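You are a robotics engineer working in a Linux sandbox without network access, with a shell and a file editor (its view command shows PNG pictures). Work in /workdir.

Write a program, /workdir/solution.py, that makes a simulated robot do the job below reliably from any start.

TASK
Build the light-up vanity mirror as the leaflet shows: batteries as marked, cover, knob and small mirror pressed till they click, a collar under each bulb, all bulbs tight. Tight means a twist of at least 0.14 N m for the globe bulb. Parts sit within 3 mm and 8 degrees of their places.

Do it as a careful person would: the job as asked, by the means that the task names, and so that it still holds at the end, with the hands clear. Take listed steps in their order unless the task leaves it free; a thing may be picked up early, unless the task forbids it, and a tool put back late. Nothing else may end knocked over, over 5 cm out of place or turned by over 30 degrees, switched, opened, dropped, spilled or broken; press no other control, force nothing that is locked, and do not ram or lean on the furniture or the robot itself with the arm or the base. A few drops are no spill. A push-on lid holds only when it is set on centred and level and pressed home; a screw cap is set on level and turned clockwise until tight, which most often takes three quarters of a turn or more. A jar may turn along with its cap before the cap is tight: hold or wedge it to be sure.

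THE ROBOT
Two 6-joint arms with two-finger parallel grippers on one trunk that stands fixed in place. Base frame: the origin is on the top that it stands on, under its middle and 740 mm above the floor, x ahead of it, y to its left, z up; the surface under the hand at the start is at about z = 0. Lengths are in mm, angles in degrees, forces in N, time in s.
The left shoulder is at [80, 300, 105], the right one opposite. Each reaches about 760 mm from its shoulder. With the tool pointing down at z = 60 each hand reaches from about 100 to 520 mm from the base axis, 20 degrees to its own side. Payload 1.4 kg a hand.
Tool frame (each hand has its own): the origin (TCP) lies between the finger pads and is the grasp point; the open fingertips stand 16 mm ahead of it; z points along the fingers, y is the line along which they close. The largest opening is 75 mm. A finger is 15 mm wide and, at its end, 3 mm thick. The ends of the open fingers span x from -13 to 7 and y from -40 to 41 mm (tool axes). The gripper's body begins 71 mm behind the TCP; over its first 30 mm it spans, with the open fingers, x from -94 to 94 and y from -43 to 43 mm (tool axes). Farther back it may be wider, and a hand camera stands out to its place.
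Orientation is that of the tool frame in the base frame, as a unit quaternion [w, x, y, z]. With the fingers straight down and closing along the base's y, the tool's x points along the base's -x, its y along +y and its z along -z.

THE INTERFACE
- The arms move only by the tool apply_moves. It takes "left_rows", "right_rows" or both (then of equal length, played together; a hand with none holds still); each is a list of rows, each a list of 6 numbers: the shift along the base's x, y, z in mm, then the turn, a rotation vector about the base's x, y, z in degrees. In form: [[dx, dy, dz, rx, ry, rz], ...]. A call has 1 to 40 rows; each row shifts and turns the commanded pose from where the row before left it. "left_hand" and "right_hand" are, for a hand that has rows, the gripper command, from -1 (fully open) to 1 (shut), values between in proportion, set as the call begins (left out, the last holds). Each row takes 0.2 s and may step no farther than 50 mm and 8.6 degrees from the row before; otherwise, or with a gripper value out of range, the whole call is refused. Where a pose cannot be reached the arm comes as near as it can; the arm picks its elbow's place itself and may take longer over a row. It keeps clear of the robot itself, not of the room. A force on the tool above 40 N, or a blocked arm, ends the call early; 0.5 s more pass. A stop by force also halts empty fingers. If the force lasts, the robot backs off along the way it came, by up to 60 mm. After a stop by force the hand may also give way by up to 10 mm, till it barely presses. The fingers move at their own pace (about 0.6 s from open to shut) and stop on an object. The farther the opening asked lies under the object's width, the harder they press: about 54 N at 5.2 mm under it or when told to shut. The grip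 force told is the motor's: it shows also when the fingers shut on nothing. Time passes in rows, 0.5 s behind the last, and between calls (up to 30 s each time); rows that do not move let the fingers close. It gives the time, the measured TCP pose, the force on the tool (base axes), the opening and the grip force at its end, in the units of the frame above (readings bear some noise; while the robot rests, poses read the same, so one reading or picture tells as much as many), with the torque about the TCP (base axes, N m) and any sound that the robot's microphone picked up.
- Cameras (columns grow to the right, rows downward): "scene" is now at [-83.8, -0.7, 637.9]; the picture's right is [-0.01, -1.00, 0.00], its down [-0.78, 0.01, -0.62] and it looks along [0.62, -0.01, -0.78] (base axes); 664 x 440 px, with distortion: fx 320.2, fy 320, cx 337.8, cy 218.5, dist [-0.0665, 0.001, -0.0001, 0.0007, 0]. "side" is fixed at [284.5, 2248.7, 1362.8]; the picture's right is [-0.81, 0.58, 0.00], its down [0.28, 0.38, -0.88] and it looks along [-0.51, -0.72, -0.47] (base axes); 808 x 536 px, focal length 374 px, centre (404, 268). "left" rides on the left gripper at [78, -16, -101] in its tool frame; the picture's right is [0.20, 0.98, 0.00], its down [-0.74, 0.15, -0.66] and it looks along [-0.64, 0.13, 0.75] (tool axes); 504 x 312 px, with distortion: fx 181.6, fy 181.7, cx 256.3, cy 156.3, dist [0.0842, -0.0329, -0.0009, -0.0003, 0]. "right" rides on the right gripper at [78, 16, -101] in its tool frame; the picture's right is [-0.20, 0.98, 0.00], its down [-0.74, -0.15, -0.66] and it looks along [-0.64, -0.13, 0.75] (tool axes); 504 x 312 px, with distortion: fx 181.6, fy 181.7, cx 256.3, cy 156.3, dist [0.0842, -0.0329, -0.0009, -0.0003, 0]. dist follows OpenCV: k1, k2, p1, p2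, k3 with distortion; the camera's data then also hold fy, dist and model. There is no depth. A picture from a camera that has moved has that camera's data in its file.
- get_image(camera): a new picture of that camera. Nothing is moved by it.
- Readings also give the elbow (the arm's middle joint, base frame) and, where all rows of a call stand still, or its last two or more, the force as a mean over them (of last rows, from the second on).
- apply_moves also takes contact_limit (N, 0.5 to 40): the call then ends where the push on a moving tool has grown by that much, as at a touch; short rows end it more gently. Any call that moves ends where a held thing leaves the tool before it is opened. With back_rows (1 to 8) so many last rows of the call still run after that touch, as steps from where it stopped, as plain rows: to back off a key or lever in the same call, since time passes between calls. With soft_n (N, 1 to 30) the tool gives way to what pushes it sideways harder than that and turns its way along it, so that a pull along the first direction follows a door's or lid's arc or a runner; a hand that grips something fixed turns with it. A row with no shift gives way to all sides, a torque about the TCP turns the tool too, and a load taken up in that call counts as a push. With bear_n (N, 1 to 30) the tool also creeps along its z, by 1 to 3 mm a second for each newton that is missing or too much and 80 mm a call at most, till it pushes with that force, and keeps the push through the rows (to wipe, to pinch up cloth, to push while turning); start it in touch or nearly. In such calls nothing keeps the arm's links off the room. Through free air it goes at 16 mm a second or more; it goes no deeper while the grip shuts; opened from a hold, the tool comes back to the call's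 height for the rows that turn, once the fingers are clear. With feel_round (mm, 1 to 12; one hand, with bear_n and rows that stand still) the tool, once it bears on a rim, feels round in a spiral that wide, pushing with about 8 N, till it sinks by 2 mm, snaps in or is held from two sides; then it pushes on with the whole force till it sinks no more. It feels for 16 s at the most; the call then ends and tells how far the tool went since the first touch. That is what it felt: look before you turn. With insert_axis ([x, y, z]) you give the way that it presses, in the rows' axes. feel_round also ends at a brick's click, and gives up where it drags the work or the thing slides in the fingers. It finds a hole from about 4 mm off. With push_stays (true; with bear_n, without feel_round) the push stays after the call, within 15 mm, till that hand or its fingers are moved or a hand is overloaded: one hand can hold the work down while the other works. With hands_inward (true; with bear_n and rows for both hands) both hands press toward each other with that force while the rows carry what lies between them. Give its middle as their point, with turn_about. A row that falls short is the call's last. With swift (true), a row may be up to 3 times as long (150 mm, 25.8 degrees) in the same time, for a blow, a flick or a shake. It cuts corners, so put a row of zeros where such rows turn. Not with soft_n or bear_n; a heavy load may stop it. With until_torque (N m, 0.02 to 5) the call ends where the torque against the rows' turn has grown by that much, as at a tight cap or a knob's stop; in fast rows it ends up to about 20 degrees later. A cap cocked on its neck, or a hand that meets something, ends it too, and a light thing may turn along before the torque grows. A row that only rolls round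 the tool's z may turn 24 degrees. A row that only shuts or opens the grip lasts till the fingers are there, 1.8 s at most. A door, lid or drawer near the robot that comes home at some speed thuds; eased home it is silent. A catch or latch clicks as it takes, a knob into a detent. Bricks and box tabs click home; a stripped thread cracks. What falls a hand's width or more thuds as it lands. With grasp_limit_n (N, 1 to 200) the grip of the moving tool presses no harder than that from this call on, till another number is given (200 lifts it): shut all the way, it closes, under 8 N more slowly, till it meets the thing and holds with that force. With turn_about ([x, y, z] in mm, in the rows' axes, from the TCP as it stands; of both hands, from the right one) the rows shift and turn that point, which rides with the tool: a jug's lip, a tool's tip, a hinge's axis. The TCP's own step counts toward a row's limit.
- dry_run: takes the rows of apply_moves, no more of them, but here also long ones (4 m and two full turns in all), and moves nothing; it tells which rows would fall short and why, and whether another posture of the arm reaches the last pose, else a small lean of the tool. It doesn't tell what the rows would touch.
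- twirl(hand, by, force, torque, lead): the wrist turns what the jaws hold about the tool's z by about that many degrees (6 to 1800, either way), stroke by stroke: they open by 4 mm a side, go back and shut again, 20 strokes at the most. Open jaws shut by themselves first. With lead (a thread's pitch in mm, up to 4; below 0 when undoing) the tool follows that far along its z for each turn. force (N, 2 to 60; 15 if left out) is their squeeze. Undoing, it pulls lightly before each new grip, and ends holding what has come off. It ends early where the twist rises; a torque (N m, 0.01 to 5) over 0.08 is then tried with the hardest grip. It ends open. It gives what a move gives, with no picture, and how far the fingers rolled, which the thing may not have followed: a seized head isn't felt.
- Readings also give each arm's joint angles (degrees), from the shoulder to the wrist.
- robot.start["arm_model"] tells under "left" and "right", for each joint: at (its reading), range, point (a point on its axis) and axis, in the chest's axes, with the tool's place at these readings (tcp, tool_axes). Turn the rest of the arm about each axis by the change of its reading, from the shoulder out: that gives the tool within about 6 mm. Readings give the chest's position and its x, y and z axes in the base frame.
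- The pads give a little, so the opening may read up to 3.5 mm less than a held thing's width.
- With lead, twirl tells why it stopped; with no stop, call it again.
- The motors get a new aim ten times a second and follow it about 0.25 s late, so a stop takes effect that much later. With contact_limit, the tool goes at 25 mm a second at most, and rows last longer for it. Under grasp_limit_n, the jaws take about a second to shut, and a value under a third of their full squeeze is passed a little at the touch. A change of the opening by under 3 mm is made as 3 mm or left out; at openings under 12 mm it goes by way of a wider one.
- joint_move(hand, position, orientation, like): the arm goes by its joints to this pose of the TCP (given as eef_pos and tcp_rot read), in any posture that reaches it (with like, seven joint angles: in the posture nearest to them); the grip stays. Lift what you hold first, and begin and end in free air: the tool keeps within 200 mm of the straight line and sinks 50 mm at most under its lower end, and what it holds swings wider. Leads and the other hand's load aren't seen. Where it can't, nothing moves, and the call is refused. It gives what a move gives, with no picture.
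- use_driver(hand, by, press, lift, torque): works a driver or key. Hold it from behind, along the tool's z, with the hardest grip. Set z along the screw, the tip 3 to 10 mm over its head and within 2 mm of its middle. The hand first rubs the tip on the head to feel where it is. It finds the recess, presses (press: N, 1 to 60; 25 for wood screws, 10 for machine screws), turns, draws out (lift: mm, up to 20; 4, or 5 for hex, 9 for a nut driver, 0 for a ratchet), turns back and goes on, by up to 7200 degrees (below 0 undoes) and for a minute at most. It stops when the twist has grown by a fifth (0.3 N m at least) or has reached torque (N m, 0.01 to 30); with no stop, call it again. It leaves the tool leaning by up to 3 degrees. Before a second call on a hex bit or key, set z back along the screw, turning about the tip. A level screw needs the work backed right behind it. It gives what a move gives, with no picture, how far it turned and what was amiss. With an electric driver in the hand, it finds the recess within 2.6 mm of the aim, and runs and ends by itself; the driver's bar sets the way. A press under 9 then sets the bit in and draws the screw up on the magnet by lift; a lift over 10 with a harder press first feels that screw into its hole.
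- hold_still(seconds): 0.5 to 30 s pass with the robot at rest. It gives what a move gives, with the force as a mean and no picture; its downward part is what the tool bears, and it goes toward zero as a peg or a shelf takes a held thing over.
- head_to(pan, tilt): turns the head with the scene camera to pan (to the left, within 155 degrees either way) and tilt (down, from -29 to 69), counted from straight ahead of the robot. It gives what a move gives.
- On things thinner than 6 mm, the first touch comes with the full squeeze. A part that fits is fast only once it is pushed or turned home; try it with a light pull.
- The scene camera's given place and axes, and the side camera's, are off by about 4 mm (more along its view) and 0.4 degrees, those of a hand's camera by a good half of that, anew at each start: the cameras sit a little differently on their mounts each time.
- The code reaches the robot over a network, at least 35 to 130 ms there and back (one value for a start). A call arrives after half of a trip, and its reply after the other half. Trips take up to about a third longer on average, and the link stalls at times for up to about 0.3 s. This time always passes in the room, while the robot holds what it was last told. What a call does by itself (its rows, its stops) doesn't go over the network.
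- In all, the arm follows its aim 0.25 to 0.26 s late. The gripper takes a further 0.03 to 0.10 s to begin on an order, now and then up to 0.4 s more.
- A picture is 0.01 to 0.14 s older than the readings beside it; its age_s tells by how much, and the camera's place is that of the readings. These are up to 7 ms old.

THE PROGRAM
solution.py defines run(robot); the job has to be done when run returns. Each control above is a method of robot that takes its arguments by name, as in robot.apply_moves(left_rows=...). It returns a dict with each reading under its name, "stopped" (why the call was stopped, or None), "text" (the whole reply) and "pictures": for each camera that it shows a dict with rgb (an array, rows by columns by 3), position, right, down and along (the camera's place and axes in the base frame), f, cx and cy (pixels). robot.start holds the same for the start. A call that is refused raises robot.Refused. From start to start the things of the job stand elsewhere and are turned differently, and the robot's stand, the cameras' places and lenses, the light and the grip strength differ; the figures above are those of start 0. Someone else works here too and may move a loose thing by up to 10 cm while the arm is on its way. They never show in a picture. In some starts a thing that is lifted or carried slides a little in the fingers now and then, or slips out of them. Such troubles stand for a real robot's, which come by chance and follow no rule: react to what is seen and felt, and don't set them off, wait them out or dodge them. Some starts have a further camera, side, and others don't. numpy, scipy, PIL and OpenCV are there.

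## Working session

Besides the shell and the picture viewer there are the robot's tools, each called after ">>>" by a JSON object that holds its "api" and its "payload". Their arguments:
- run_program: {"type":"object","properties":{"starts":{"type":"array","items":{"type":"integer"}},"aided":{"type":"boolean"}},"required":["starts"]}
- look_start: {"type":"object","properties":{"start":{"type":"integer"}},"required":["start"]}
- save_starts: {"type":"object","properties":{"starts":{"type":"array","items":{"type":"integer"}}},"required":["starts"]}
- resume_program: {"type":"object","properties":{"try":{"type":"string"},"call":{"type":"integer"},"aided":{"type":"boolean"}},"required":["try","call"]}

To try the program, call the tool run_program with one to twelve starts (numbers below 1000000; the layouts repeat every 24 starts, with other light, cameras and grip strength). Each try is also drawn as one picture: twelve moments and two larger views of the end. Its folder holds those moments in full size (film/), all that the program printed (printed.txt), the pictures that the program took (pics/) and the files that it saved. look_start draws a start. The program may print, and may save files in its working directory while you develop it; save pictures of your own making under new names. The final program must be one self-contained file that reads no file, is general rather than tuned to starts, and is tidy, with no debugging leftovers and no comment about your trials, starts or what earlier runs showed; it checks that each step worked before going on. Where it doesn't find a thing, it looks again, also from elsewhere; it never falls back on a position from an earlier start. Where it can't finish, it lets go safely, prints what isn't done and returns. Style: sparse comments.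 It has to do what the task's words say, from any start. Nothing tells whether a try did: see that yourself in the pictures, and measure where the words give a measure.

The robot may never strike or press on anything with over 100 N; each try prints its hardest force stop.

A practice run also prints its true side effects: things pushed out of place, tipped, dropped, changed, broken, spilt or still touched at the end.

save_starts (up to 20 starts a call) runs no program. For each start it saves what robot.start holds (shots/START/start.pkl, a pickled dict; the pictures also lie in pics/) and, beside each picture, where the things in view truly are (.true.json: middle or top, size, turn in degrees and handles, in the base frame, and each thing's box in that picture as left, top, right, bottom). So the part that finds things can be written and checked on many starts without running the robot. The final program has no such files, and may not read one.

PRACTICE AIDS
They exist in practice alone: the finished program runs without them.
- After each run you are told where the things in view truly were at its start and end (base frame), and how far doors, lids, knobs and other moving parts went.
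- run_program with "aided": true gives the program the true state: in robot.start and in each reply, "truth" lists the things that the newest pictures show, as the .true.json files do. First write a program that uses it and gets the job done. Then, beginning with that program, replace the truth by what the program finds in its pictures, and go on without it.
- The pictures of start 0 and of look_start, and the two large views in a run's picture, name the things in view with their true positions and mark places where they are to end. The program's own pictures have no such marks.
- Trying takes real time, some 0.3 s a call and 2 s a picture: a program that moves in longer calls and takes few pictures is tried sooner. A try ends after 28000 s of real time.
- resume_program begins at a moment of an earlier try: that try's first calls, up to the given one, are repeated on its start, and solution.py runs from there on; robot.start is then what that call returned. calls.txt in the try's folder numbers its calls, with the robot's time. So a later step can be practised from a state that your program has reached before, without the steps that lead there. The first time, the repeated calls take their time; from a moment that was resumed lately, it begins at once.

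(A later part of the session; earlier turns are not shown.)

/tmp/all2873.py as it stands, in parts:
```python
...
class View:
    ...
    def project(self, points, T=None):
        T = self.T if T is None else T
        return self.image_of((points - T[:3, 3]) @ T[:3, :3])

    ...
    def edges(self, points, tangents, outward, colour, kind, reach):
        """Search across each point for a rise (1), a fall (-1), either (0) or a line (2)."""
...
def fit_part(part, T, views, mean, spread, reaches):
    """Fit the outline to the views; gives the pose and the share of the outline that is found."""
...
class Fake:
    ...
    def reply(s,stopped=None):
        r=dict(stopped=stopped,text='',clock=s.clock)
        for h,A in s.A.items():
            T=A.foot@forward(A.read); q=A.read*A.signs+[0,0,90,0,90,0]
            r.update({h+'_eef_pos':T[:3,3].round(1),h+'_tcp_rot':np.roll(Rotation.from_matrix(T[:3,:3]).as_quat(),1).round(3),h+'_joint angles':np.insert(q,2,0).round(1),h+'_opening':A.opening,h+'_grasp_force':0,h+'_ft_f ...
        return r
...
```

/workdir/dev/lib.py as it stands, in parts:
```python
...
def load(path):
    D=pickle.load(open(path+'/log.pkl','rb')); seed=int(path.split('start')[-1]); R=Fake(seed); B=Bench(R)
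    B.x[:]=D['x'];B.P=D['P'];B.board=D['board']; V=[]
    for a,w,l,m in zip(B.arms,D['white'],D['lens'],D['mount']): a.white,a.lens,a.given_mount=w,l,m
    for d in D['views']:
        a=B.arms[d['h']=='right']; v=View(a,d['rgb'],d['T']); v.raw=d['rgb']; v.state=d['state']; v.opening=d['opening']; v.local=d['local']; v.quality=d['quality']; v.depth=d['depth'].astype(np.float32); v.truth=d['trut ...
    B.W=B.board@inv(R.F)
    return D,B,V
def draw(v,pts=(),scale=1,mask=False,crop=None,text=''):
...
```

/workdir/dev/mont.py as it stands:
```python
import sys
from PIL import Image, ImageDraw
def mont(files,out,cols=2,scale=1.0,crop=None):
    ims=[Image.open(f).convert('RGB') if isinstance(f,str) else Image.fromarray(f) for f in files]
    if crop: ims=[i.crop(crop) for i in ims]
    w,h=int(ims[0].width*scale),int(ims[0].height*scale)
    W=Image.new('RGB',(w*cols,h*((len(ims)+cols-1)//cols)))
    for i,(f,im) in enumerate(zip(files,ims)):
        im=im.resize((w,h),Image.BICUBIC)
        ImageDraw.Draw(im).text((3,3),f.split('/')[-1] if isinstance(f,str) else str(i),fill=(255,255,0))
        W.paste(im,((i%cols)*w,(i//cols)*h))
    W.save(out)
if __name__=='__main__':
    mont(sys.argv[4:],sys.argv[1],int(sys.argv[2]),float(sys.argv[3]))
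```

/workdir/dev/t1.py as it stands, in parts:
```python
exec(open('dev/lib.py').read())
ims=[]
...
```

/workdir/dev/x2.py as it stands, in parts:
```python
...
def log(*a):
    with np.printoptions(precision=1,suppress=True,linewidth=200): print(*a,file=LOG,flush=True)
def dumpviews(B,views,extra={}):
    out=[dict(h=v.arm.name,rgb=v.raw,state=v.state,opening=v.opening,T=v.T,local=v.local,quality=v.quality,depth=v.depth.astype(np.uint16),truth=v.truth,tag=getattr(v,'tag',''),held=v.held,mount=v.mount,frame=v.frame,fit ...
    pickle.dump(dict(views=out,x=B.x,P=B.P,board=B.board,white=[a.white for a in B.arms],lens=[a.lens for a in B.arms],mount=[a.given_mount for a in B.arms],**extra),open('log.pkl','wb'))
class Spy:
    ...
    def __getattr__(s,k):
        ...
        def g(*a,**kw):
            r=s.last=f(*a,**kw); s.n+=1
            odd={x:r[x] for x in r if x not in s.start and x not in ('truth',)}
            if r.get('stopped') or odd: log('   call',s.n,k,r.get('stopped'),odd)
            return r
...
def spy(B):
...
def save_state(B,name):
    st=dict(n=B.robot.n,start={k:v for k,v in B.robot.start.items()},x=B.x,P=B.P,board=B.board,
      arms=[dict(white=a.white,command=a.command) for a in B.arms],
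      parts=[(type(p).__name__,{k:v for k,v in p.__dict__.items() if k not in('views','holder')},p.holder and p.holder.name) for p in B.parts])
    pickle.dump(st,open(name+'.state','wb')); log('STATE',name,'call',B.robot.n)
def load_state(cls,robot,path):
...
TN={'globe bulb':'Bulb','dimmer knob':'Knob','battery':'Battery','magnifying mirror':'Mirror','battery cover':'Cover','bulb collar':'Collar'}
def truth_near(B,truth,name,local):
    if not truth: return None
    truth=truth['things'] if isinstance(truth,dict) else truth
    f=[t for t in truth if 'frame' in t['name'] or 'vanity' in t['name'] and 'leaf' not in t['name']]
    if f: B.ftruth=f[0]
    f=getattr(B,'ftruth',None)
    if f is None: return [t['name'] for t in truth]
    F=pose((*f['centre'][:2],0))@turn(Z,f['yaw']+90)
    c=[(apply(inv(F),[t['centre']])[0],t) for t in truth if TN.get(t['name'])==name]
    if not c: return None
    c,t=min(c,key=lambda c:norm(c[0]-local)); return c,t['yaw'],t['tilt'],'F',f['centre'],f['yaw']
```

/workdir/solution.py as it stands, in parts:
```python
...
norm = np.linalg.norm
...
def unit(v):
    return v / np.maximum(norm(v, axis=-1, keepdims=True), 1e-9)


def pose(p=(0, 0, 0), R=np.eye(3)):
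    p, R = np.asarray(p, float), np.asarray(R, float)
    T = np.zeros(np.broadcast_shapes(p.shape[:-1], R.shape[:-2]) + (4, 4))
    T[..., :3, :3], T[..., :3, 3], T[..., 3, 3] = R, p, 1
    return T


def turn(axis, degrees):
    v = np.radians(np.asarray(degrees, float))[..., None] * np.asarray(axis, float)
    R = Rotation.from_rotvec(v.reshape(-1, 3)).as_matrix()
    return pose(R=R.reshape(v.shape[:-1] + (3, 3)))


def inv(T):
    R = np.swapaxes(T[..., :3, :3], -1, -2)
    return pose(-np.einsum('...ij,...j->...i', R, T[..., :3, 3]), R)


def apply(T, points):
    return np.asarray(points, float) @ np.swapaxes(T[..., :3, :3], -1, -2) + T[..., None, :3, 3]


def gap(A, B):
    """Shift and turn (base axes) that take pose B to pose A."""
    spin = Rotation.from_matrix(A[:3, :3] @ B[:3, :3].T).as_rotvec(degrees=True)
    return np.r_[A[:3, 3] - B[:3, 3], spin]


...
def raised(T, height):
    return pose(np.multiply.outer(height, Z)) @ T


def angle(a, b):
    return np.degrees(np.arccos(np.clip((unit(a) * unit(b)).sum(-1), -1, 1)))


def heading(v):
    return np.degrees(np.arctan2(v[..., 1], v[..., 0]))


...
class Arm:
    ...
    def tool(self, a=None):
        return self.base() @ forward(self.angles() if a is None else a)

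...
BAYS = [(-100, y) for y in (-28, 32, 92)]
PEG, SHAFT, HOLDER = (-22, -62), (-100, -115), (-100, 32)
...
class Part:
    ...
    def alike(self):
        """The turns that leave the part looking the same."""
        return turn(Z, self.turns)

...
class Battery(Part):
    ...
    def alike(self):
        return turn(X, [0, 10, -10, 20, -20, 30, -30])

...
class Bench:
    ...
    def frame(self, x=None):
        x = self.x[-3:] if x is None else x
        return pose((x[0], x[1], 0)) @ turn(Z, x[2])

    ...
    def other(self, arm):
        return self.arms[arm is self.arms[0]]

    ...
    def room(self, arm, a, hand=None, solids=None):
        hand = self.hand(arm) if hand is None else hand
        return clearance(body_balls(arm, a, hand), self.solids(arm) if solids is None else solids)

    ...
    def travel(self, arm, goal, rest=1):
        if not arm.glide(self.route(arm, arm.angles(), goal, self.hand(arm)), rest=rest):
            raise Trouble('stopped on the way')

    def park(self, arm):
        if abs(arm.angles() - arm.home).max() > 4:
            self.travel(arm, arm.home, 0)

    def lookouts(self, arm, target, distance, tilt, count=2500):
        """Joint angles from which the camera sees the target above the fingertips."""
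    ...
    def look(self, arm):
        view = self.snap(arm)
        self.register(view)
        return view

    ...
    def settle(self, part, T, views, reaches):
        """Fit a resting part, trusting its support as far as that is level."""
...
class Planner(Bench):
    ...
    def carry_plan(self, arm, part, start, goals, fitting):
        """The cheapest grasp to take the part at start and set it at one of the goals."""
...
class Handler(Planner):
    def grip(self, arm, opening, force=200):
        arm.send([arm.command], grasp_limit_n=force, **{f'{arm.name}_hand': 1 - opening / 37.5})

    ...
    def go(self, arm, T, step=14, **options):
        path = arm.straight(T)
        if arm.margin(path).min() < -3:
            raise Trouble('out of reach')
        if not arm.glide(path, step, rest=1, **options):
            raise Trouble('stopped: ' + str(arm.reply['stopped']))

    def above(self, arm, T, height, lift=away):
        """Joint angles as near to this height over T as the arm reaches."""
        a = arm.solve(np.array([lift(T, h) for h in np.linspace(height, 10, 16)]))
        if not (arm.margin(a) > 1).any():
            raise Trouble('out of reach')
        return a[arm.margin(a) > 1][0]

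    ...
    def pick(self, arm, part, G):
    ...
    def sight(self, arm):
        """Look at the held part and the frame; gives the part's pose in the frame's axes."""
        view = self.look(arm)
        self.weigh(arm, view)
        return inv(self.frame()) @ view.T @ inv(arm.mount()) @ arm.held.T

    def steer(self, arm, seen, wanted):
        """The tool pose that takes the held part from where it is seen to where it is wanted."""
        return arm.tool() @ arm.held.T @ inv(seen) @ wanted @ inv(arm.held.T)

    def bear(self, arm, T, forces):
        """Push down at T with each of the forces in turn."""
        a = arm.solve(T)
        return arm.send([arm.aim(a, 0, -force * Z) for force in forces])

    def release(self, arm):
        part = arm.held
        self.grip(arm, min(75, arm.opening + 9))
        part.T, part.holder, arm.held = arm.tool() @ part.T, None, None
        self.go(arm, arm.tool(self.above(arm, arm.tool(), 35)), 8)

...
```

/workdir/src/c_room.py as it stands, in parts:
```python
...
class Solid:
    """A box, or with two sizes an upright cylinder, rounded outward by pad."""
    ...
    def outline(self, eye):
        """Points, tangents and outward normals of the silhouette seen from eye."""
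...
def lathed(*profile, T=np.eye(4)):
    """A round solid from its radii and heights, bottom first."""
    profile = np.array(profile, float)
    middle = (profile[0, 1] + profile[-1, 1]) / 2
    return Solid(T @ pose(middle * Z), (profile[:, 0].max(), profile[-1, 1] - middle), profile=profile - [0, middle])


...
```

```bash
cd /workdir && cat runs/012_start5/printed.txt; cut -c1-900 runs/012_start5/log.txt; tail -2 runs/012_start5/calls.txt
```

```text
   call 1 apply_moves None {"left joints allow a turn about the tool's z of": [120.0, -120.0]}
   call 2 apply_moves None {"left joints allow a turn about the tool's z of": [130.0, -130.0]}
   call 3 apply_moves None {"right joints allow a turn about the tool's z of": [120.0, -120.0]}
   call 4 apply_moves None {"right joints allow a turn about the tool's z of": [130.0, -130.0]}
   call 5 apply_moves None {"left joints allow a turn about the tool's z of": [20.0, -230.0]}
   call 6 get_image None {'taken': ''}
   call 7 apply_moves None {"left joints allow a turn about the tool's z of": [10.0, -240.0]}
   call 8 get_image None {'taken': ''}
   call 9 apply_moves None {"left joints allow a turn about the tool's z of": [60.0, -20.0]}
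   call 10 get_image None {'taken': ''}
   call 11 apply_moves None {"left joints allow a turn about the tool's z of": [200.0, -50.0]}
   call 12 get_image None {'taken': ''}
   call 13 apply_moves None {"left joints allow a turn about the tool's z of": [80.0, -160.0]}
   call 14 get_image None {'taken': ''}
   call 15 apply_moves None {"left joints allow a turn about the tool's z of": [240.0, 0.0]}
   call 16 get_image None {'taken': ''}
   call 17 apply_moves None {"left joints allow a turn about the tool's z of": [130.0, -130.0]}
   call 18 apply_moves None {"right joints allow a turn about the tool's z of": [0.0, -240.0]}
   call 19 get_image None {'taken': ''}
   call 20 apply_moves None {"right joints allow a turn about the tool's z of": [240.0, 0.0]}
   call 21 get_image None {'taken': ''}
   call 22 apply_moves None {"right joints allow a turn about the tool's z of": [110.0, -130.0]}
   call 23 get_image None {'taken': ''}
   call 24 apply_moves None {"right joints allow a turn about the tool's z of": [160.0, -80.0]}
   call 25 get_image None {'taken': ''}
   call 26 apply_moves None {"right joints allow a turn about the tool's z of": [10.0, -220.0]}
   call 27 get_image None {'taken': ''}
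   call 28 apply_moves None {"right joints allow a turn about the tool's z of": [230.0, -10.0]}
   call 29 get_image None {'taken': ''}
   call 30 apply_moves None {"right joints allow a turn about the tool's z of": [230.0, -10.0]}
   call 31 get_image None {'taken': ''}
   call 32 apply_moves None {"right joints allow a turn about the tool's z of": [0.0, -250.0]}
   call 33 get_image None {'taken': ''}
   call 34 apply_moves None {"right joints allow a turn about the tool's z of": [10.0, -230.0]}
   call 35 get_image None {'taken': ''}
   call 36 apply_moves None {"right joints allow a turn about the tool's z of": [90.0, -160.0]}
   call 37 get_image None {'taken': ''}
   call 38 apply_moves None {"right joints allow a turn about the tool's z of": [80.0, -10.0]}
   call 39 get_image None {'taken': ''}
   call 40 apply_moves None {"right joints allow a turn about the tool's z of": [220.0, -40.0]}
   call 41 get_image None {'taken': ''}
   call 42 apply_moves None {"right joints allow a turn about the tool's z of": [60.0, -10.0]}
   call 43 get_image None {'taken': ''}
   call 44 apply_moves None {"right joints allow a turn about the tool's z of": [200.0, -40.0]}
   call 45 get_image None {'taken': ''}
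   call 46 apply_moves None {"right joints allow a turn about the tool's z of": [120.0, -130.0]}
   call 47 apply_moves None {"left joints allow a turn about the tool's z of": [170.0, -70.0]}
   call 48 get_image None {'taken': ''}
   call 49 apply_moves None {"left joints allow a turn about the tool's z of": [0.0, -110.0]}
   call 50 get_image None {'taken': ''}
   call 51 apply_moves None {"left joints allow a turn about the tool's z of": [0.0, -240.0]}
   call 52 get_image None {'taken': ''}
   call 53 apply_moves None {"left joints allow a turn about the tool's z of": [200.0, -60.0]}
   call 54 get_image None {'taken': ''}
   call 55 apply_moves None {"left joints allow a turn about the tool's z of": [170.0, -80.0]}
   call 56 get_image None {'taken': ''}
   call 57 apply_moves None {"left joints allow a turn about the tool's z of": [220.0, -30.0]}
   call 58 get_image None {'taken': ''}
   call 59 apply_moves None {"left joints allow a turn about the tool's z of": [210.0, -30.0]}
   call 60 get_image None {'taken': ''}
   call 61 apply_moves None {"left joints allow a turn about the tool's z of": [180.0, -60.0]}
   call 62 get_image None {'taken': ''}
   call 63 apply_moves None {"left joints allow a turn about the tool's z of": [120.0, -130.0]}
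   call 64 apply_moves None {'left_mean force': [0.62, 1.1, 2.32], 'right_mean force': [0.1, 0.04, -0.11], "left joints allow a turn about the tool's z of": [120.0, -130.0]}
   call 65 apply_moves None {'left_mean force': [0.74, 0.66, 2.03], 'right_mean force': [-0.06, 0.1, -0.31], "right joints allow a turn about the tool's z of": [120.0, -130.0]}
STATE s0 call 65
bulb [402.8 204.4  41.9] 0.6244541484716157
collar [407.2 335.5  18.5] 0.6169491525423729
collar [322.5 334.8  18.5] 0.6026936026936027
collar [ 213.2 -264.    17.4] 0.5921052631578947
collar [ 402.6 -300.1   17.9] 0.5756578947368421
cover [355.7 432.5  16.7] 0.5606060606060606
collar [ 297.9 -283.6   18.5] 0.5464010465421056
bulb [ 481.7 -260.4   28.1] 0.5415162454873647
battery [ 310.2 -375.2   16.2] 0.537117903930131
bulb [488.2 305.9  29. ] 0.5321888412017167
bulb [ 528.1 -378.    30.6] 0.5152671755725191
bulb [ 338.2 -177.    28.8] 0.4981549815498155
battery [ 264.4 -374.5   15.9] 0.4933920704845815
knob [ 231.3 -457.     9.3] 0.48214847676791417
collar [169.2 404.8  14.6] 0.4584837545126354
small mirror [ 385.2 -395.6   15.1] 0.4448051948051948
battery [ 367.8 -472.3    6.6] 0.37209302325581395
clock: 168.5
left_eef_pos: [284.7, 403.2, 281.2]
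left_tcp_rot: [0.362, -0.199, 0.908, 0.073]
left_ft_force: [-0.3, 1.1, 2.0]
left_mean force: [0.74, 0.66, 2.03]
left_wrist_torque: [-0.08, 0.0, -0.01]
left_opening: 4.6
left_grasp_force: 0.2
left_joint angles: [-25.3, -25.4, 0.0, 94.7, 67.5, 89.0, -0.1]
left_elbow: [-24.0, 260.0, 343.2]
right_eef_pos: [286.7, -405.8, 290.0]
right_tcp_rot: [0.375, 0.209, 0.899, -0.086]
right_ft_force: [1.1, 0.0, -0.9]
right_mean force: [-0.06, 0.1, -0.31]
right_wrist_torque: [0.0, 0.05, 0.05]
right_opening: 4.1
right_grasp_force: 0.1
right_joint angles: [-24.5, -25.5, 0.0, 93.6, 66.8, 91.2, 1.2]
right_elbow: [-25.0, -261.1, 343.3]
right joints allow a turn about the tool's z of: [120.0, -130.0]
chest position: [-0.0, -0.0, 105.1]
chest axes: [[1.0, 0.0, 0.0], [0.0, 1.0, 0.0], [0.0, 0.0, 1.0]]
head pan, tilt: [5.2, 50.9]
   call 66 get_image None {'taken': ''}
[('bulb collar', [181.0, 406.0, 13.0], -92.0), ('bulb collar', [335.0, 338.0, 17.0], -90.0), ('bulb collar', [420.0, 338.0, 17.0], -90.0), ('bulb collar', [230.0, -264.0, 17.0], 2.0), ('bulb collar', [315.0, -282.0, 17.0], -108.0), ('bulb collar', [420.0, -298.0, 17.0], -90.0), ('globe bulb', [250.0, 260.0, 44.0], -90.0), ('globe bulb', [508.0, 319.0, 25.0], 57.0), ('globe bulb', [417.0, 216.0, 32.0], -150.0), ('globe bulb', [342.0, -175.0, 25.0], 177.0), ('globe bulb', [488.0, -252.0, 25.0], 149.0), ('globe bulb', [546.0, -388.0, 25.0], -91.0), ('battery', [385.0, -471.0, 7.0], -174.0), ('battery', [281.0, -373.0, 15.0], -90.0), ('battery', [327.0, -373.0, 15.0], -90.0), ('battery cover', [368.0, 436.0, 18.0], -154.0)]
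65 168.5 s apply_moves
66 168.5 s get_image
```

```bash
cd /workdir && python - <<'EOF'
s=open('dev/x2.py').read()
s=s.replace("if x not in s.start and x not in ('truth',)}","if x not in s.start and x not in ('truth','taken') and 'joints allow' not in x and 'mean force' not in x}")
s=s[:s.index("def truth_near")]+'''FRT={0:(345,70),3:(345,70),7:(345,70),10:(345,70),16:(345,70),19:(345,70),20:(345,70),21:(345,70),1:(295,220),8:(295,220),2:(345,-230),13:(345,-230),4:(295,120),12:(295,120),5:(345,20),6:(345,170),9:(345,170),11:(345,170),15:(345,170),22:(345,170),14:(345,120),17:(295,320),18:(295,520),23:(295,520)}
def truth_near(truth,part,local,layout):
    c=[(np.array(t['centre'])-(*FRT[layout],0),t) for t in truth or [] if TN.get(t['name'])==type(part).__name__]
    if not c: return None
    c,t=min(c,key=lambda c:norm(c[0]-local)); return c,t['yaw'],t['tilt']
def six(T): return np.r_[T[:3,3],heading(T[:3,0]),angle(T[:3,2],Z)]
'''
open('dev/x2.py','w').write(s)
EOF
cat > dev/x5.py <<'EOF'
def run(robot):
    B=load_state(Handler,robot,'/workdir/runs/012_start5/s0.state'); ALL=spy(B); R=B.robot
    L,Rt=B.arms
    def near(kind,xy): return min([p for p in B.parts if isinstance(p,kind)],key=lambda p:norm(p.T[:2,3]-xy))
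    def job(part,goal,arm,h,forces):
        R.tag=part.name; t0=time.process_time()
        goals=B.frame()@goal@part.alike()
        cost,G,g=B.carry_plan(arm,part,part.T,goals,True); log('==',part.name,arm.name,cost,time.process_time()-t0)
        if G is None: return
        g=inv(B.frame())@g
        log(' tool tilt',angle((part.T@G)[:3,2],-Z),angle((g@G)[:3,2],-Z))
        B.pick(arm,part,G); log(' opening',arm.opening,'guess',gap(part.guess,inv(G)),'fit',gap(part.T,inv(G)),[round(v.fits[-1][2],2) for v in ALL[-3:]])
        B.travel(arm,B.above(arm,B.frame()@g@inv(part.T),h+14,raised))
        seen=B.sight(arm); log(' hover',gap(seen,raised(g,h+14)),ALL[-1].quality[:2],round(ALL[-1].fits[-1][2],2),truth_near(ALL[-1].truth,part,g[:3,3],5),centre(part,seen))
        for k in range(2):
            B.go(arm,B.steer(arm,seen,raised(g,h)),8)
            seen=B.sight(arm); log(' near',gap(seen,raised(g,h)),ALL[-1].quality[:2],round(ALL[-1].fits[-1][2],2),truth_near(ALL[-1].truth,part,g[:3,3],5),centre(part,seen))
            if norm(gap(seen,raised(g,h))[:2])<.8: break
        T=B.steer(arm,seen,g); B.go(arm,T,3); log(' down',gap(arm.tool(),T),arm.reply[arm.name+'_ft_force'])
        f0=0
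        for f in forces:
            T=pose((*T[:2,3],arm.tool()[2,3]),T[:3,:3]); T0=B.steer(arm,seen,g) if 0 else None
            ok=B.bear(arm,T,list(np.linspace(f0,f,3)[1:])+[f]); f0=f
            log(' push',f,gap(arm.tool(),T)[:2],'z',round((arm.tool()@part.T)[2,3],1),arm.reply[arm.name+'_ft_force'],arm.opening)
            if not ok: break
        seen=B.sight(arm); log(' pushed',six(seen),truth_near(ALL[-1].truth,part,g[:3,3],5))
        B.bear(arm,T,[f0*.6,f0*.3,0])
        B.release(arm); v=B.look(arm); log(' left at',truth_near(v.truth,part,g[:3,3],5),'frame',B.x[-3:],B.board[:2,3])
        part.fitted=True
        save_state(B,f's{R.n}')
    def centre(p,T): return apply(T,[(0,0,-13 if isinstance(p,Bulb) else 0)])[0]
    F=(4,8,13,18,24)
    try:
        for xy,bay in zip(((310,-375),(264,-374),(368,-472)),BAYS):
            job(near(Battery,xy),pose((*bay,38))@turn(Z,-90),Rt,12,F)
        job(near(Cover,(0,0)),pose((*HOLDER,40))@turn(Z,90),L,17,F)
        job(near(Knob,(0,0)),pose((*SHAFT,39)),Rt,12,F)
        job(near(Mirror,(0,0)),pose((*PEG,40)),Rt,12,F)
        job(near(Collar,(213,-264)),pose((-45,-138,39)),Rt,23,(3,6))
        job(near(Collar,(322,335)),pose((-45,138,39)),L,23,(3,6))
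    except Exception: print(traceback.format_exc()[-600:])
    dumpviews(B,ALL)
EOF
cat src/[a-z]_*.py dev/x2.py dev/x5.py > solution.py; python -c "import solution"
```

```text
(no output)
```

>>> {"api": "resume_program", "payload": {"try": "012_start5", "call": 65, "aided": true}}

```text
start 5: the program ran to its end; ended at 182 s after 8 calls; force stops 0; side effects: none; picture: runs/013_start5/film.png
truly, at the start (base frame, mm): bulb collar middle [335.0, 338.0, 17.0], turned -90.0 degrees; bulb collar middle [420.0, 338.0, 17.0], turned -90.0 degrees; bulb collar middle [230.0, -264.0, 17.0], turned 2.0 degrees; bulb collar middle [315.0, -282.0, 17.0], turned -108.0 degrees; bulb collar middle [420.0, -298.0, 17.0], turned -90.0 degrees; globe bulb middle [250.0, 260.0, 44.0], turned -90.0 degrees; globe bulb middle [508.0, 319.0, 25.0], turned 57.0 degrees; globe bulb middle [417.0, 216.0, 32.0], turned -150.0 degrees; globe bulb middle [342.0, -175.0, 25.0], turned 177.0 degrees; globe bulb middle [488.0, -252.0, 25.0], turned 149.0 degrees; globe bulb middle [546.0, -388.0, 25.0], turned -91.0 degrees; battery middle [385.0, -471.0, 7.0], turned -174.0 degrees; battery middle [281.0, -373.0, 15.0], turned -90.0 degrees; battery middle [327.0, -373.0, 15.0], turned -90.0 degrees; battery cover middle [368.0, 436.0, 18.0], turned -154.0 degrees; magnifying mirror middle [403.0, -393.0, 15.0], turned 10.0 degrees
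truly, at the end (base frame, mm): bulb collar middle [181.0, 406.0, 13.0], turned -92.0 degrees; bulb collar middle [335.0, 338.0, 17.0], turned -90.0 degrees; bulb collar middle [420.0, 338.0, 17.0], turned -90.0 degrees; bulb collar middle [230.0, -264.0, 17.0], turned 2.0 degrees; bulb collar middle [315.0, -282.0, 17.0], turned -108.0 degrees; bulb collar middle [420.0, -298.0, 17.0], turned -90.0 degrees; globe bulb middle [250.0, 260.0, 44.0], turned -90.0 degrees; globe bulb middle [508.0, 319.0, 25.0], turned 57.0 degrees; globe bulb middle [417.0, 216.0, 32.0], turned -150.0 degrees; globe bulb middle [342.0, -175.0, 25.0], turned 177.0 degrees; globe bulb middle [488.0, -252.0, 25.0], turned 149.0 degrees; globe bulb middle [546.0, -388.0, 25.0], turned -91.0 degrees; battery middle [385.0, -471.0, 7.0], turned -174.0 degrees; battery middle [281.0, -373.0, 15.0], turned -90.0 degrees; battery middle [327.0, -373.0, 15.0], turned -90.0 degrees; battery cover middle [368.0, 436.0, 18.0], turned -154.0 degrees
line 1353, in job
    B.pick(arm,part,G); log(' opening',arm.opening,'guess',gap(part.guess,inv(G)),'fit',gap(part.T,inv(G)),[round(v.fits[-1][2],2) for v in ALL[-3:]])
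    ~~~~~~^^^^^^^^^^^^
  File "solution.py", line 1267, in pick
    self.go(arm, arm.tool(self.above(arm, arm.tool(), 35, raised)))
    ~~~~~~~^^^^^^^^^^^^^^^^^^^^^^^^^^^^^^^^^^^^^^^^^^^^^^^^^^^^^^^^
  File "solution.py", line 1232, in go
    raise Trouble('stopped: ' + str(arm.reply['stopped']))
<run_path>.Trouble: stopped: stopped in row 5 (right hand): the held thing left the tool; the commanded pose is now the measured one
```

```bash
cd /workdir && cat runs/013_start5/log.txt; tail -9 runs/013_start5/calls.txt; ls runs/013_start5/film runs/013_start5/pics; cat > dev/show.py <<'EOF'
exec(open('dev/lib.py').read())
def fitcrop(v,scale=3,h=130,k=-1,outline=True):
    if not v.fits: return draw(v,[],1,crop=(v.T[:3,3]+v.T[:3,2]*100,h),text=v.tag)
    n,Tc,sh=v.fits[k]; p=globals()[n](v.T@Tc); P,t,o=p.outline(p.T,v.T[:3,3]); f,nn,st,shown=v.edges(P,t,o,'tones',0,2); r=((f-v.project(P))*nn).sum(1); g=st>.022
    return draw(v,[(P[g&(abs(r)<.7)],(0,255,0)),(P[g&(abs(r)>=.7)],(0,120,255)),(P[shown&~g],(255,0,0))] if outline else [],scale,crop=(centre(p),h),text=f'{V.index(v)} {n} {sh:.2f}')
if __name__=='__main__' and len(sys.argv)>1:
    D,B,V=load(sys.argv[1]); idx=eval(sys.argv[2]) if len(sys.argv)>2 else range(len(V)); kw=eval('dict('+(sys.argv[3] if len(sys.argv)>3 else '')+')'); cols=kw.pop('cols',5)
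    mont([fitcrop(V[i],**kw) for i in idx],'v/a.png',cols,1)
EOF
sed -i "s/v.tag=d\['tag'\]; V.append(v)/v.tag=d['tag']; v.fits=d.get('fits',[]); v.held=d.get('held'); v.mount=d.get('mount'); v.frame=d.get('frame'); V.append(v)/" dev/lib.py; python dev/show.py runs/013_start5 "range(2)" "h=200,cols=2"
```

```text
== battery right 18.746217973313644 0.12486222800000002
 tool tilt 0.21892219002364796 0.0
   call 73 apply_moves stopped in row 5 (right hand): the held thing left the tool; the commanded pose is now the measured one {'stopped in row 5 (right hand)': 'the held thing left the tool; the commanded pose is now the measured one'}
65 168.5 s apply_moves
66 173.4 s apply_moves
67 174.4 s apply_moves
68 174.5 s get_image
69 176.7 s apply_moves
70 176.7 s get_image
71 178.8 s apply_moves
72 180.1 s apply_moves
73 181.7 s apply_moves
runs/013_start5/film:
00_0s.png
01_14s.png
02_32s.png
03_47s.png
04_62s.png
05_80s.png
06_93s.png
07_105s.png
08_122s.png
09_143s.png
10_167s.png
11_182s.png

runs/013_start5/pics:
088_right.json
088_right.png
091_right.json
091_right.png
```

View /workdir/v/a.png

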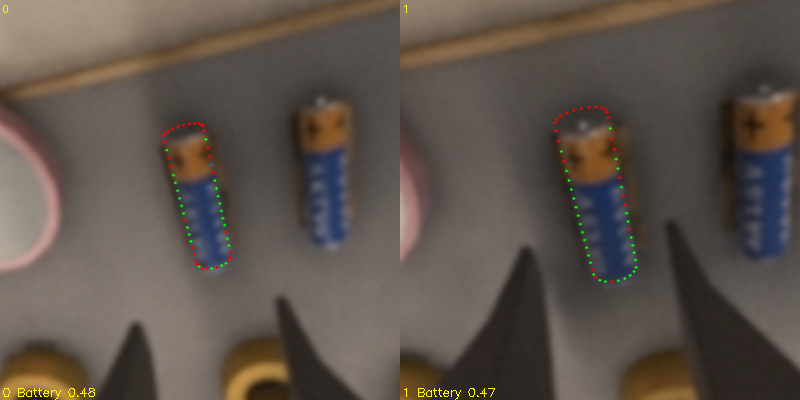

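```bash
cd /workdir && cat > dev/x6.py <<'EOF'
def run(robot):
    B=load_state(Handler,robot,'/workdir/runs/012_start5/s0.state'); ALL=spy(B); R=B.robot
    L,Rt=B.arms
    def near(kind,xy): return min([p for p in B.parts if isinstance(p,kind)],key=lambda p:norm(p.T[:2,3]-xy))
    try:
        B.grip(Rt,75); B.grip(L,75)
        for arm,part,n in ((Rt,near(Battery,(310,-375)),5),(Rt,near(Knob,(0,0)),3),(Rt,near(Mirror,(0,0)),3),(Rt,near(Collar,(213,-264)),3),(Rt,near(Bulb,(481,-260)),3),(Rt,near(Bulb,(338,-177)),2),(L,near(Cover,(0,0)),3)):
            B.park(B.other(arm)); taken=np.zeros((0,3)); R.tag=part.name
            for k in range(n):
                c=part.T[:3,3]; a,T=B.lookouts(arm,c,(135,190),65,6000); d=unit(T[:,:3,3]-c)
                nov=angle(d[:,None],taken).min(1,initial=80) if len(taken) else 0*d[:,0]
                cost=norm(T[:,:3,3]-c,axis=1)*.5-nov-.6*angle(d,Z)
                o=np.argsort(cost); fr=B.room(arm,a[o])>9
                if not fr.any(): continue
                i=o[fr][0]; B.travel(arm,a[i]); v=B.look(arm); B.settle(part,part.T,[v],(5,3,2)); taken=np.vstack([taken,d[i]]); log(part.name,norm(T[i,:3,3]-c),angle(d[i],Z))
        B.park(L)
        for xy in ((-100,-28),(-100,-115),(-22,-62),(-45,-138)):
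            c=apply(B.frame(),[(*xy,35)])[0]; taken=np.zeros((0,3)); R.tag='site'
            for k in range(2):
                a,T=B.lookouts(Rt,c,(135,190),65,6000); d=unit(T[:,:3,3]-c)
                nov=angle(d[:,None],taken).min(1,initial=80) if len(taken) else 0*d[:,0]
                o=np.argsort(norm(T[:,:3,3]-c,axis=1)*.5-nov-.6*angle(d,Z)); fr=B.room(Rt,a[o])>9
                i=o[fr][0]; B.travel(Rt,a[i]); v=B.look(Rt); taken=np.vstack([taken,d[i]]); log(xy,norm(T[i,:3,3]-c),angle(d[i],Z),v.quality)
    except Exception: print(traceback.format_exc()[-600:])
    dumpviews(B,ALL)
EOF
cat src/[a-z]_*.py dev/x2.py dev/x6.py > solution.py; python -c "import solution"
```

```text
(no output)
```

>>> {"api": "resume_program", "payload": {"try": "012_start5", "call": 65, "aided": true}}

```text
start 5: the program ran to its end; ended at 360 s after 66 calls; force stops 0; side effects: none; picture: runs/014_start5/film.png
truly, at the start (base frame, mm): bulb collar middle [335.0, 338.0, 17.0], turned -90.0 degrees; bulb collar middle [420.0, 338.0, 17.0], turned -90.0 degrees; bulb collar middle [230.0, -264.0, 17.0], turned 2.0 degrees; bulb collar middle [315.0, -282.0, 17.0], turned -108.0 degrees; bulb collar middle [420.0, -298.0, 17.0], turned -90.0 degrees; globe bulb middle [250.0, 260.0, 44.0], turned -90.0 degrees; globe bulb middle [508.0, 319.0, 25.0], turned 57.0 degrees; globe bulb middle [417.0, 216.0, 32.0], turned -150.0 degrees; globe bulb middle [342.0, -175.0, 25.0], turned 177.0 degrees; globe bulb middle [488.0, -252.0, 25.0], turned 149.0 degrees; globe bulb middle [546.0, -388.0, 25.0], turned -91.0 degrees; battery middle [385.0, -471.0, 7.0], turned -174.0 degrees; battery middle [281.0, -373.0, 15.0], turned -90.0 degrees;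 battery middle [327.0, -373.0, 15.0], turned -90.0 degrees; battery cover middle [368.0, 436.0, 18.0], turned -154.0 degrees; magnifying mirror middle [403.0, -393.0, 15.0], turned 10.0 degrees
truly, at the end (base frame, mm): bulb collar middle [181.0, 406.0, 13.0], turned -92.0 degrees; bulb collar middle [335.0, 338.0, 17.0], turned -90.0 degrees; bulb collar middle [420.0, 338.0, 17.0], turned -90.0 degrees; bulb collar middle [230.0, -264.0, 17.0], turned 2.0 degrees; bulb collar middle [315.0, -282.0, 17.0], turned -108.0 degrees; bulb collar middle [420.0, -298.0, 17.0], turned -90.0 degrees; globe bulb middle [250.0, 260.0, 44.0], turned -90.0 degrees; globe bulb middle [508.0, 319.0, 25.0], turned 57.0 degrees; globe bulb middle [417.0, 216.0, 32.0], turned -150.0 degrees; globe bulb middle [342.0, -175.0, 25.0], turned 177.0 degrees; globe bulb middle [488.0, -252.0, 25.0], turned 149.0 degrees; battery middle [385.0, -471.0, 7.0], turned -174.0 degrees; battery middle [281.0, -373.0, 15.0], turned -90.0 degrees; battery middle [327.0, -373.0, 15.0], turned -90.0 degrees; battery cover middle [368.0, 436.0, 18.0], turned -154.0 degrees; dimmer knob middle [248.0, -456.0, 8.0], turned 105.0 degrees
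```

```bash
cd /workdir && cat runs/014_start5/printed.txt; python dev/show.py runs/014_start5 "range(19)" "h=135,scale=3,outline=False,cols=5"
```

```text
(no output)
```

View /workdir/v/a.png

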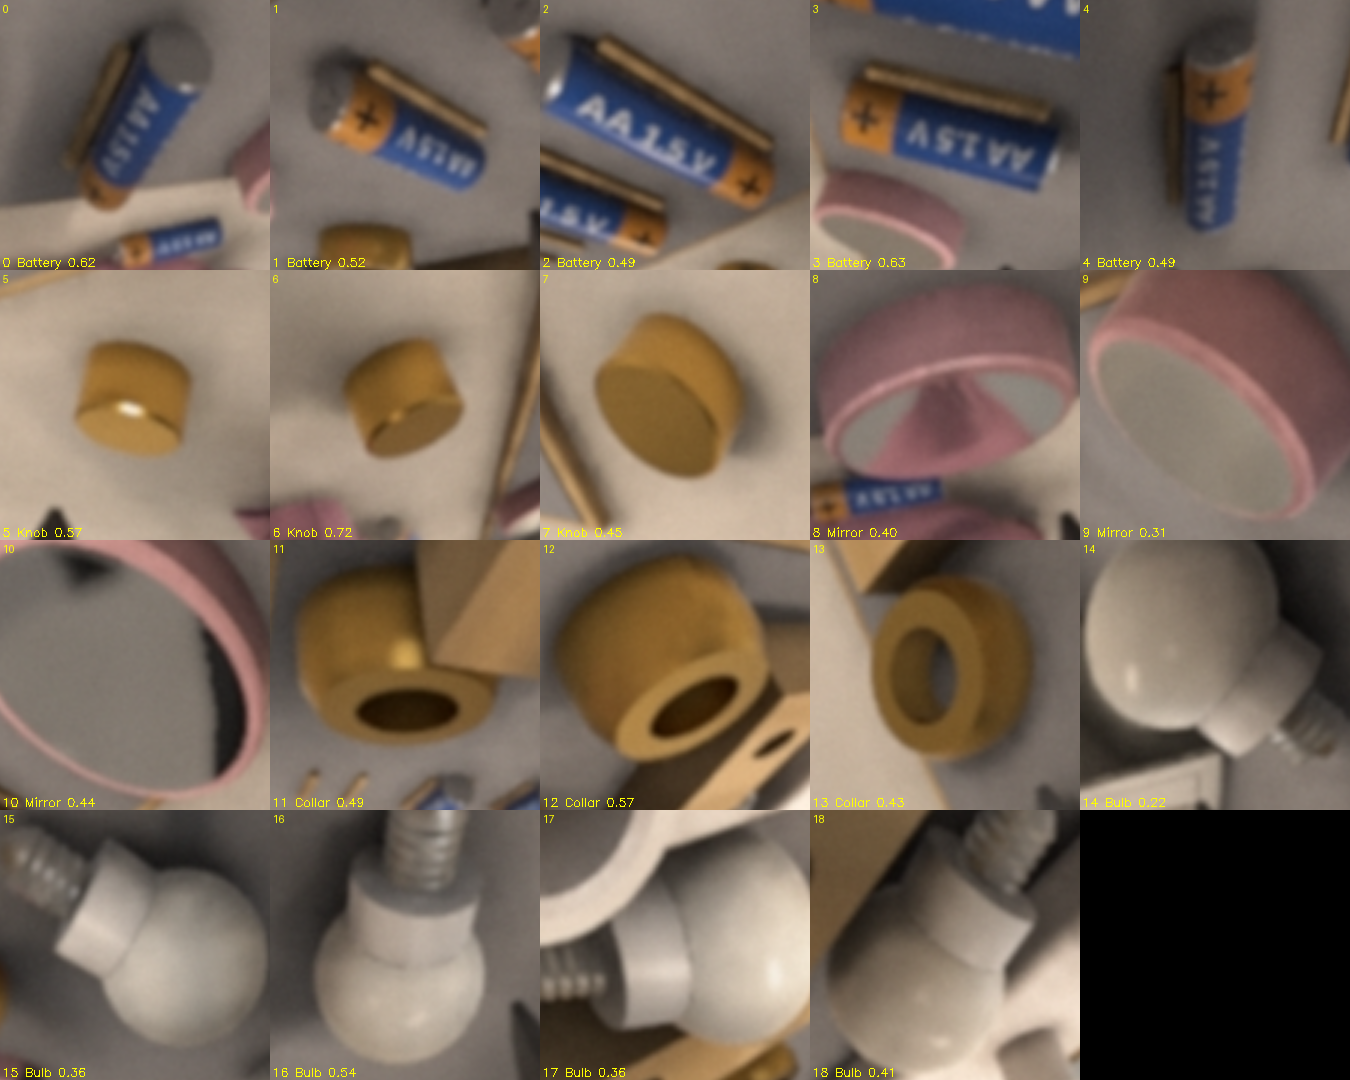

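```bash
cd /workdir && cat > dev/t3.py <<'EOF'
sys_argv=[]
exec(open('dev/show.py').read())
D,B,V=load('runs/014_start5')
ims=[draw(V[i],[],1.5,crop=(V[i].T@V[i].fits[-1][1][:,3])[:3].tolist() and ((V[i].T@V[i].fits[-1][1][:,3])[:3],165),text=str(i)) for i in (19,20,21)]
k=22
for xy in ((-100,-28),(-100,-115),(-22,-62),(-45,-138)):
    for j in range(2):
        v=V[k]; ims.append(draw(v,[],4,crop=(apply(v.frame,[(*xy,38)])[0],165),text=str(k))); k+=1
mont(ims,'v/a.png',4,1)
EOF
python dev/t3.py
```

```text
(no output)
```

View /workdir/v/a.png

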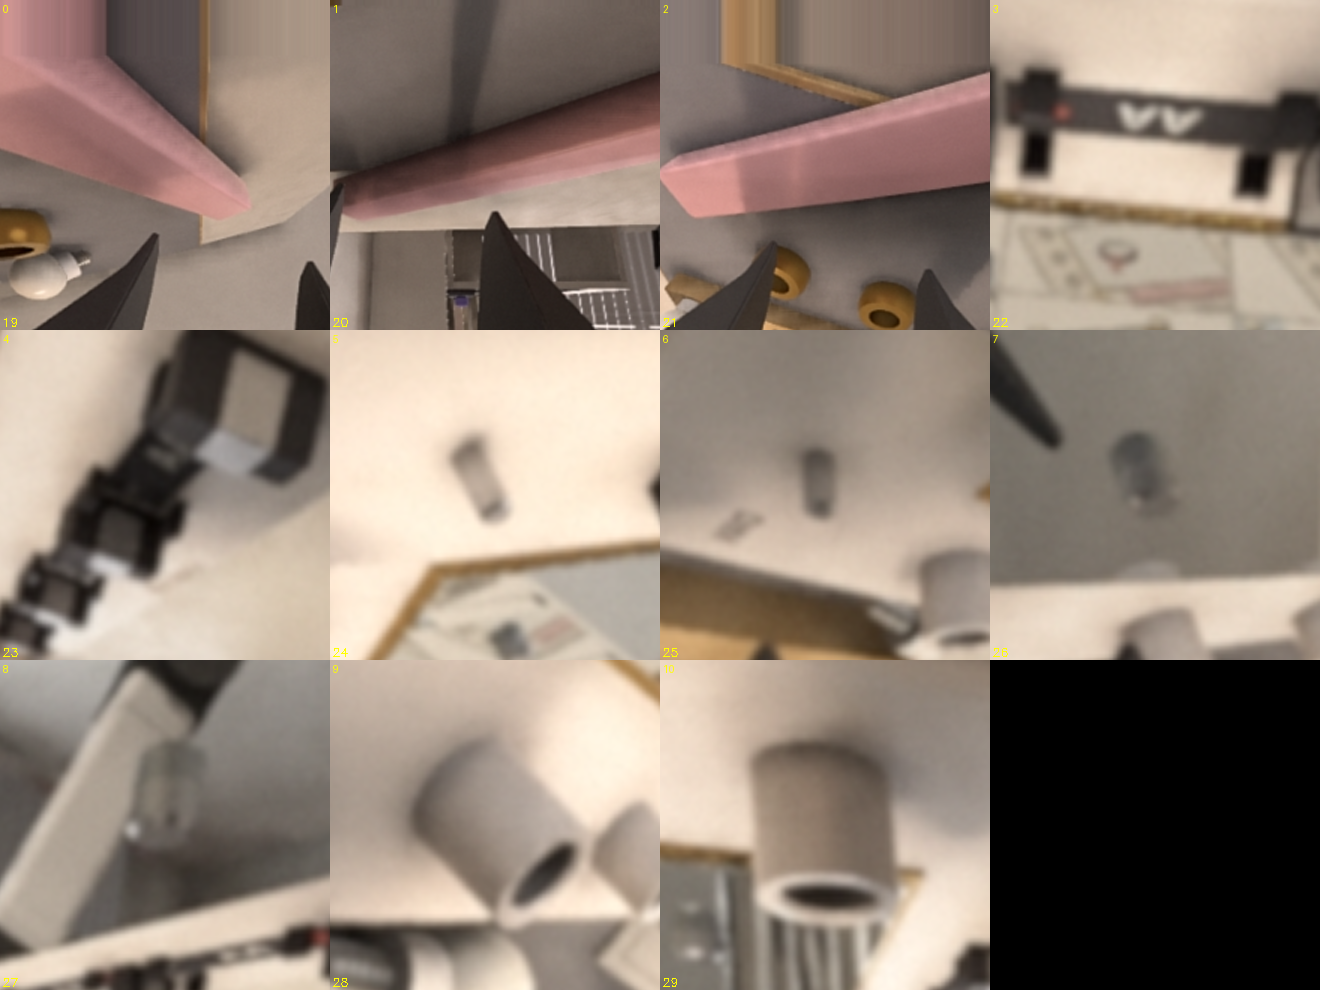

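```bash
cd /workdir && cat > dev/t4.py <<'EOF'
exec(open('dev/show.py').read())
from scipy.optimize import least_squares
D,B,V=load('runs/014_start5')
def setshape(k,q):
    if k is Knob: k.shape=[lathed((13,-8),(13,q[0]),(q[1],8))]
    if k is Mirror: k.shape=[lathed((28,-7),(28,q[0]),(q[1],7))]; k.rings=(q[2],)
    if k is Collar: k.shape=[lathed((22,-9),(22,q[0]),(q[1],9))]; k.rings=(q[2],)
    if k is Bulb: k.shape=[Solid(pose(),(0,0,0),20),lathed((q[0],q[1]),(q[0],-13)),lathed((q[2],q[3]-.0),(q[2],q[1]))]
    if k is Battery: k.shape=[lathed((7,-25),(7,q[0]),T=turn(Y,90))]
def cost(k,q,vs,Ts,upd=False):
    setshape(k,q); c=[]
    for i,(v,T) in enumerate(zip(vs,Ts)):
        p=k(T); T2,sh=fit_part(p,T,[v],T0s[i],(3,3,2,1.5,1.5,3) if k is not Bulb else (4,4,3,6,6,6),(3,2,2) if upd else (2,))
        if upd: Ts[i]=T2
        P,t,o=p.outline(T2,v.T[:3,3]); f,nn,st,shown=v.edges(P,t,o,'tones',0,2); r=((f-v.project(P))*nn).sum(1); g=st>.022
        r=r-np.median(r[g]); c.append(np.where(g,np.minimum(r*r,.7),.7)[shown].mean())
    return np.mean(c)
ims=[]
for k,idx,q,step in ((Knob,[5,6,7],[6,12],[1,.4]),(Mirror,[8,9,10],[5,26.5,24.5],[1,.4,.4]),(Collar,[12,13],[1,18.5,11],[1.5,.4,.3]),(Bulb,[14,15,16,17,18],[14,-27,6.7,-45],[.4,.7,.3,1])):
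    vs=[V[i] for i in idx]; Ts=[v.T@v.fits[-1][1] for v in vs]; q=np.array(q,float); step=np.array(step)
    if k is Bulb: Ts=[pose(T[:3,3])@turn(Z,y)@turn(Y,74) for T,y in zip(Ts,[heading(T[:3,2]) for T in Ts])]
    else: Ts=[pose(T[:3,3]) for T in Ts]
    T0s=list(Ts)
    for it in range(5):
        if k is Bulb and it<2: setshape(k,q); Ts=[fit_part(k(T),T,[v],T,(4,4,3,15,15,15),(8,6,4,3))[0] for v,T in zip(vs,Ts)]; T0s=list(Ts)
        cost(k,q,vs,Ts,True)
        for j in range(len(q)):
            g=[q+np.eye(len(q))[j]*step[j]*m for m in (-2,-1,0,1,2)]; q=min(g,key=lambda x:cost(k,x,vs,Ts))
        if it>1: step=step*.6
    print(k.__name__,q,cost(k,q,vs,Ts,True),[(T[:3,3].round(1),round(angle(T[:3,2],Z))) for T in Ts])
    for v,T in zip(vs,Ts): v.fits=[(k.__name__,inv(v.T)@T,0)]; ims.append(fitcrop(v,2.5,130))
mont(ims,'v/a.png',5,1)
EOF
python dev/t4.py
```

```text
Knob [ 7.12 11.92] 0.2041373887047729 [(array([ 229.4, -459.2,    7.1]), 1), (array([ 234.7, -457.4,    7.1]), 1), (array([ 230.7, -455. ,    6.7]), 0)]
Mirror [ 6.   25.88 24.5 ] 0.2706252438506379 [(array([ 386.1, -394.8,   16.2]), 0), (array([ 385.8, -394.8,   16.8]), 0), (array([ 384.9, -394.8,   15.7]), 1)]
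Collar [ 0.46 19.19 11.41] 0.28298621779944233 [(array([ 215.7, -263.8,   16.7]), 1), (array([ 211.2, -263.7,   14.9]), 1)]
Bulb [ 12.99 -27.7    6.81 -43.  ] 0.3461383472027369 [(array([ 480.6, -261.2,   30.4]), 69), (array([ 482.3, -262.7,   27.8]), 71), (array([ 481.6, -260.5,   29.6]), 80), (array([ 337. , -176.9,   29.1]), 82), (array([ 338.7, -176.7,   28.7]), 80)]
```

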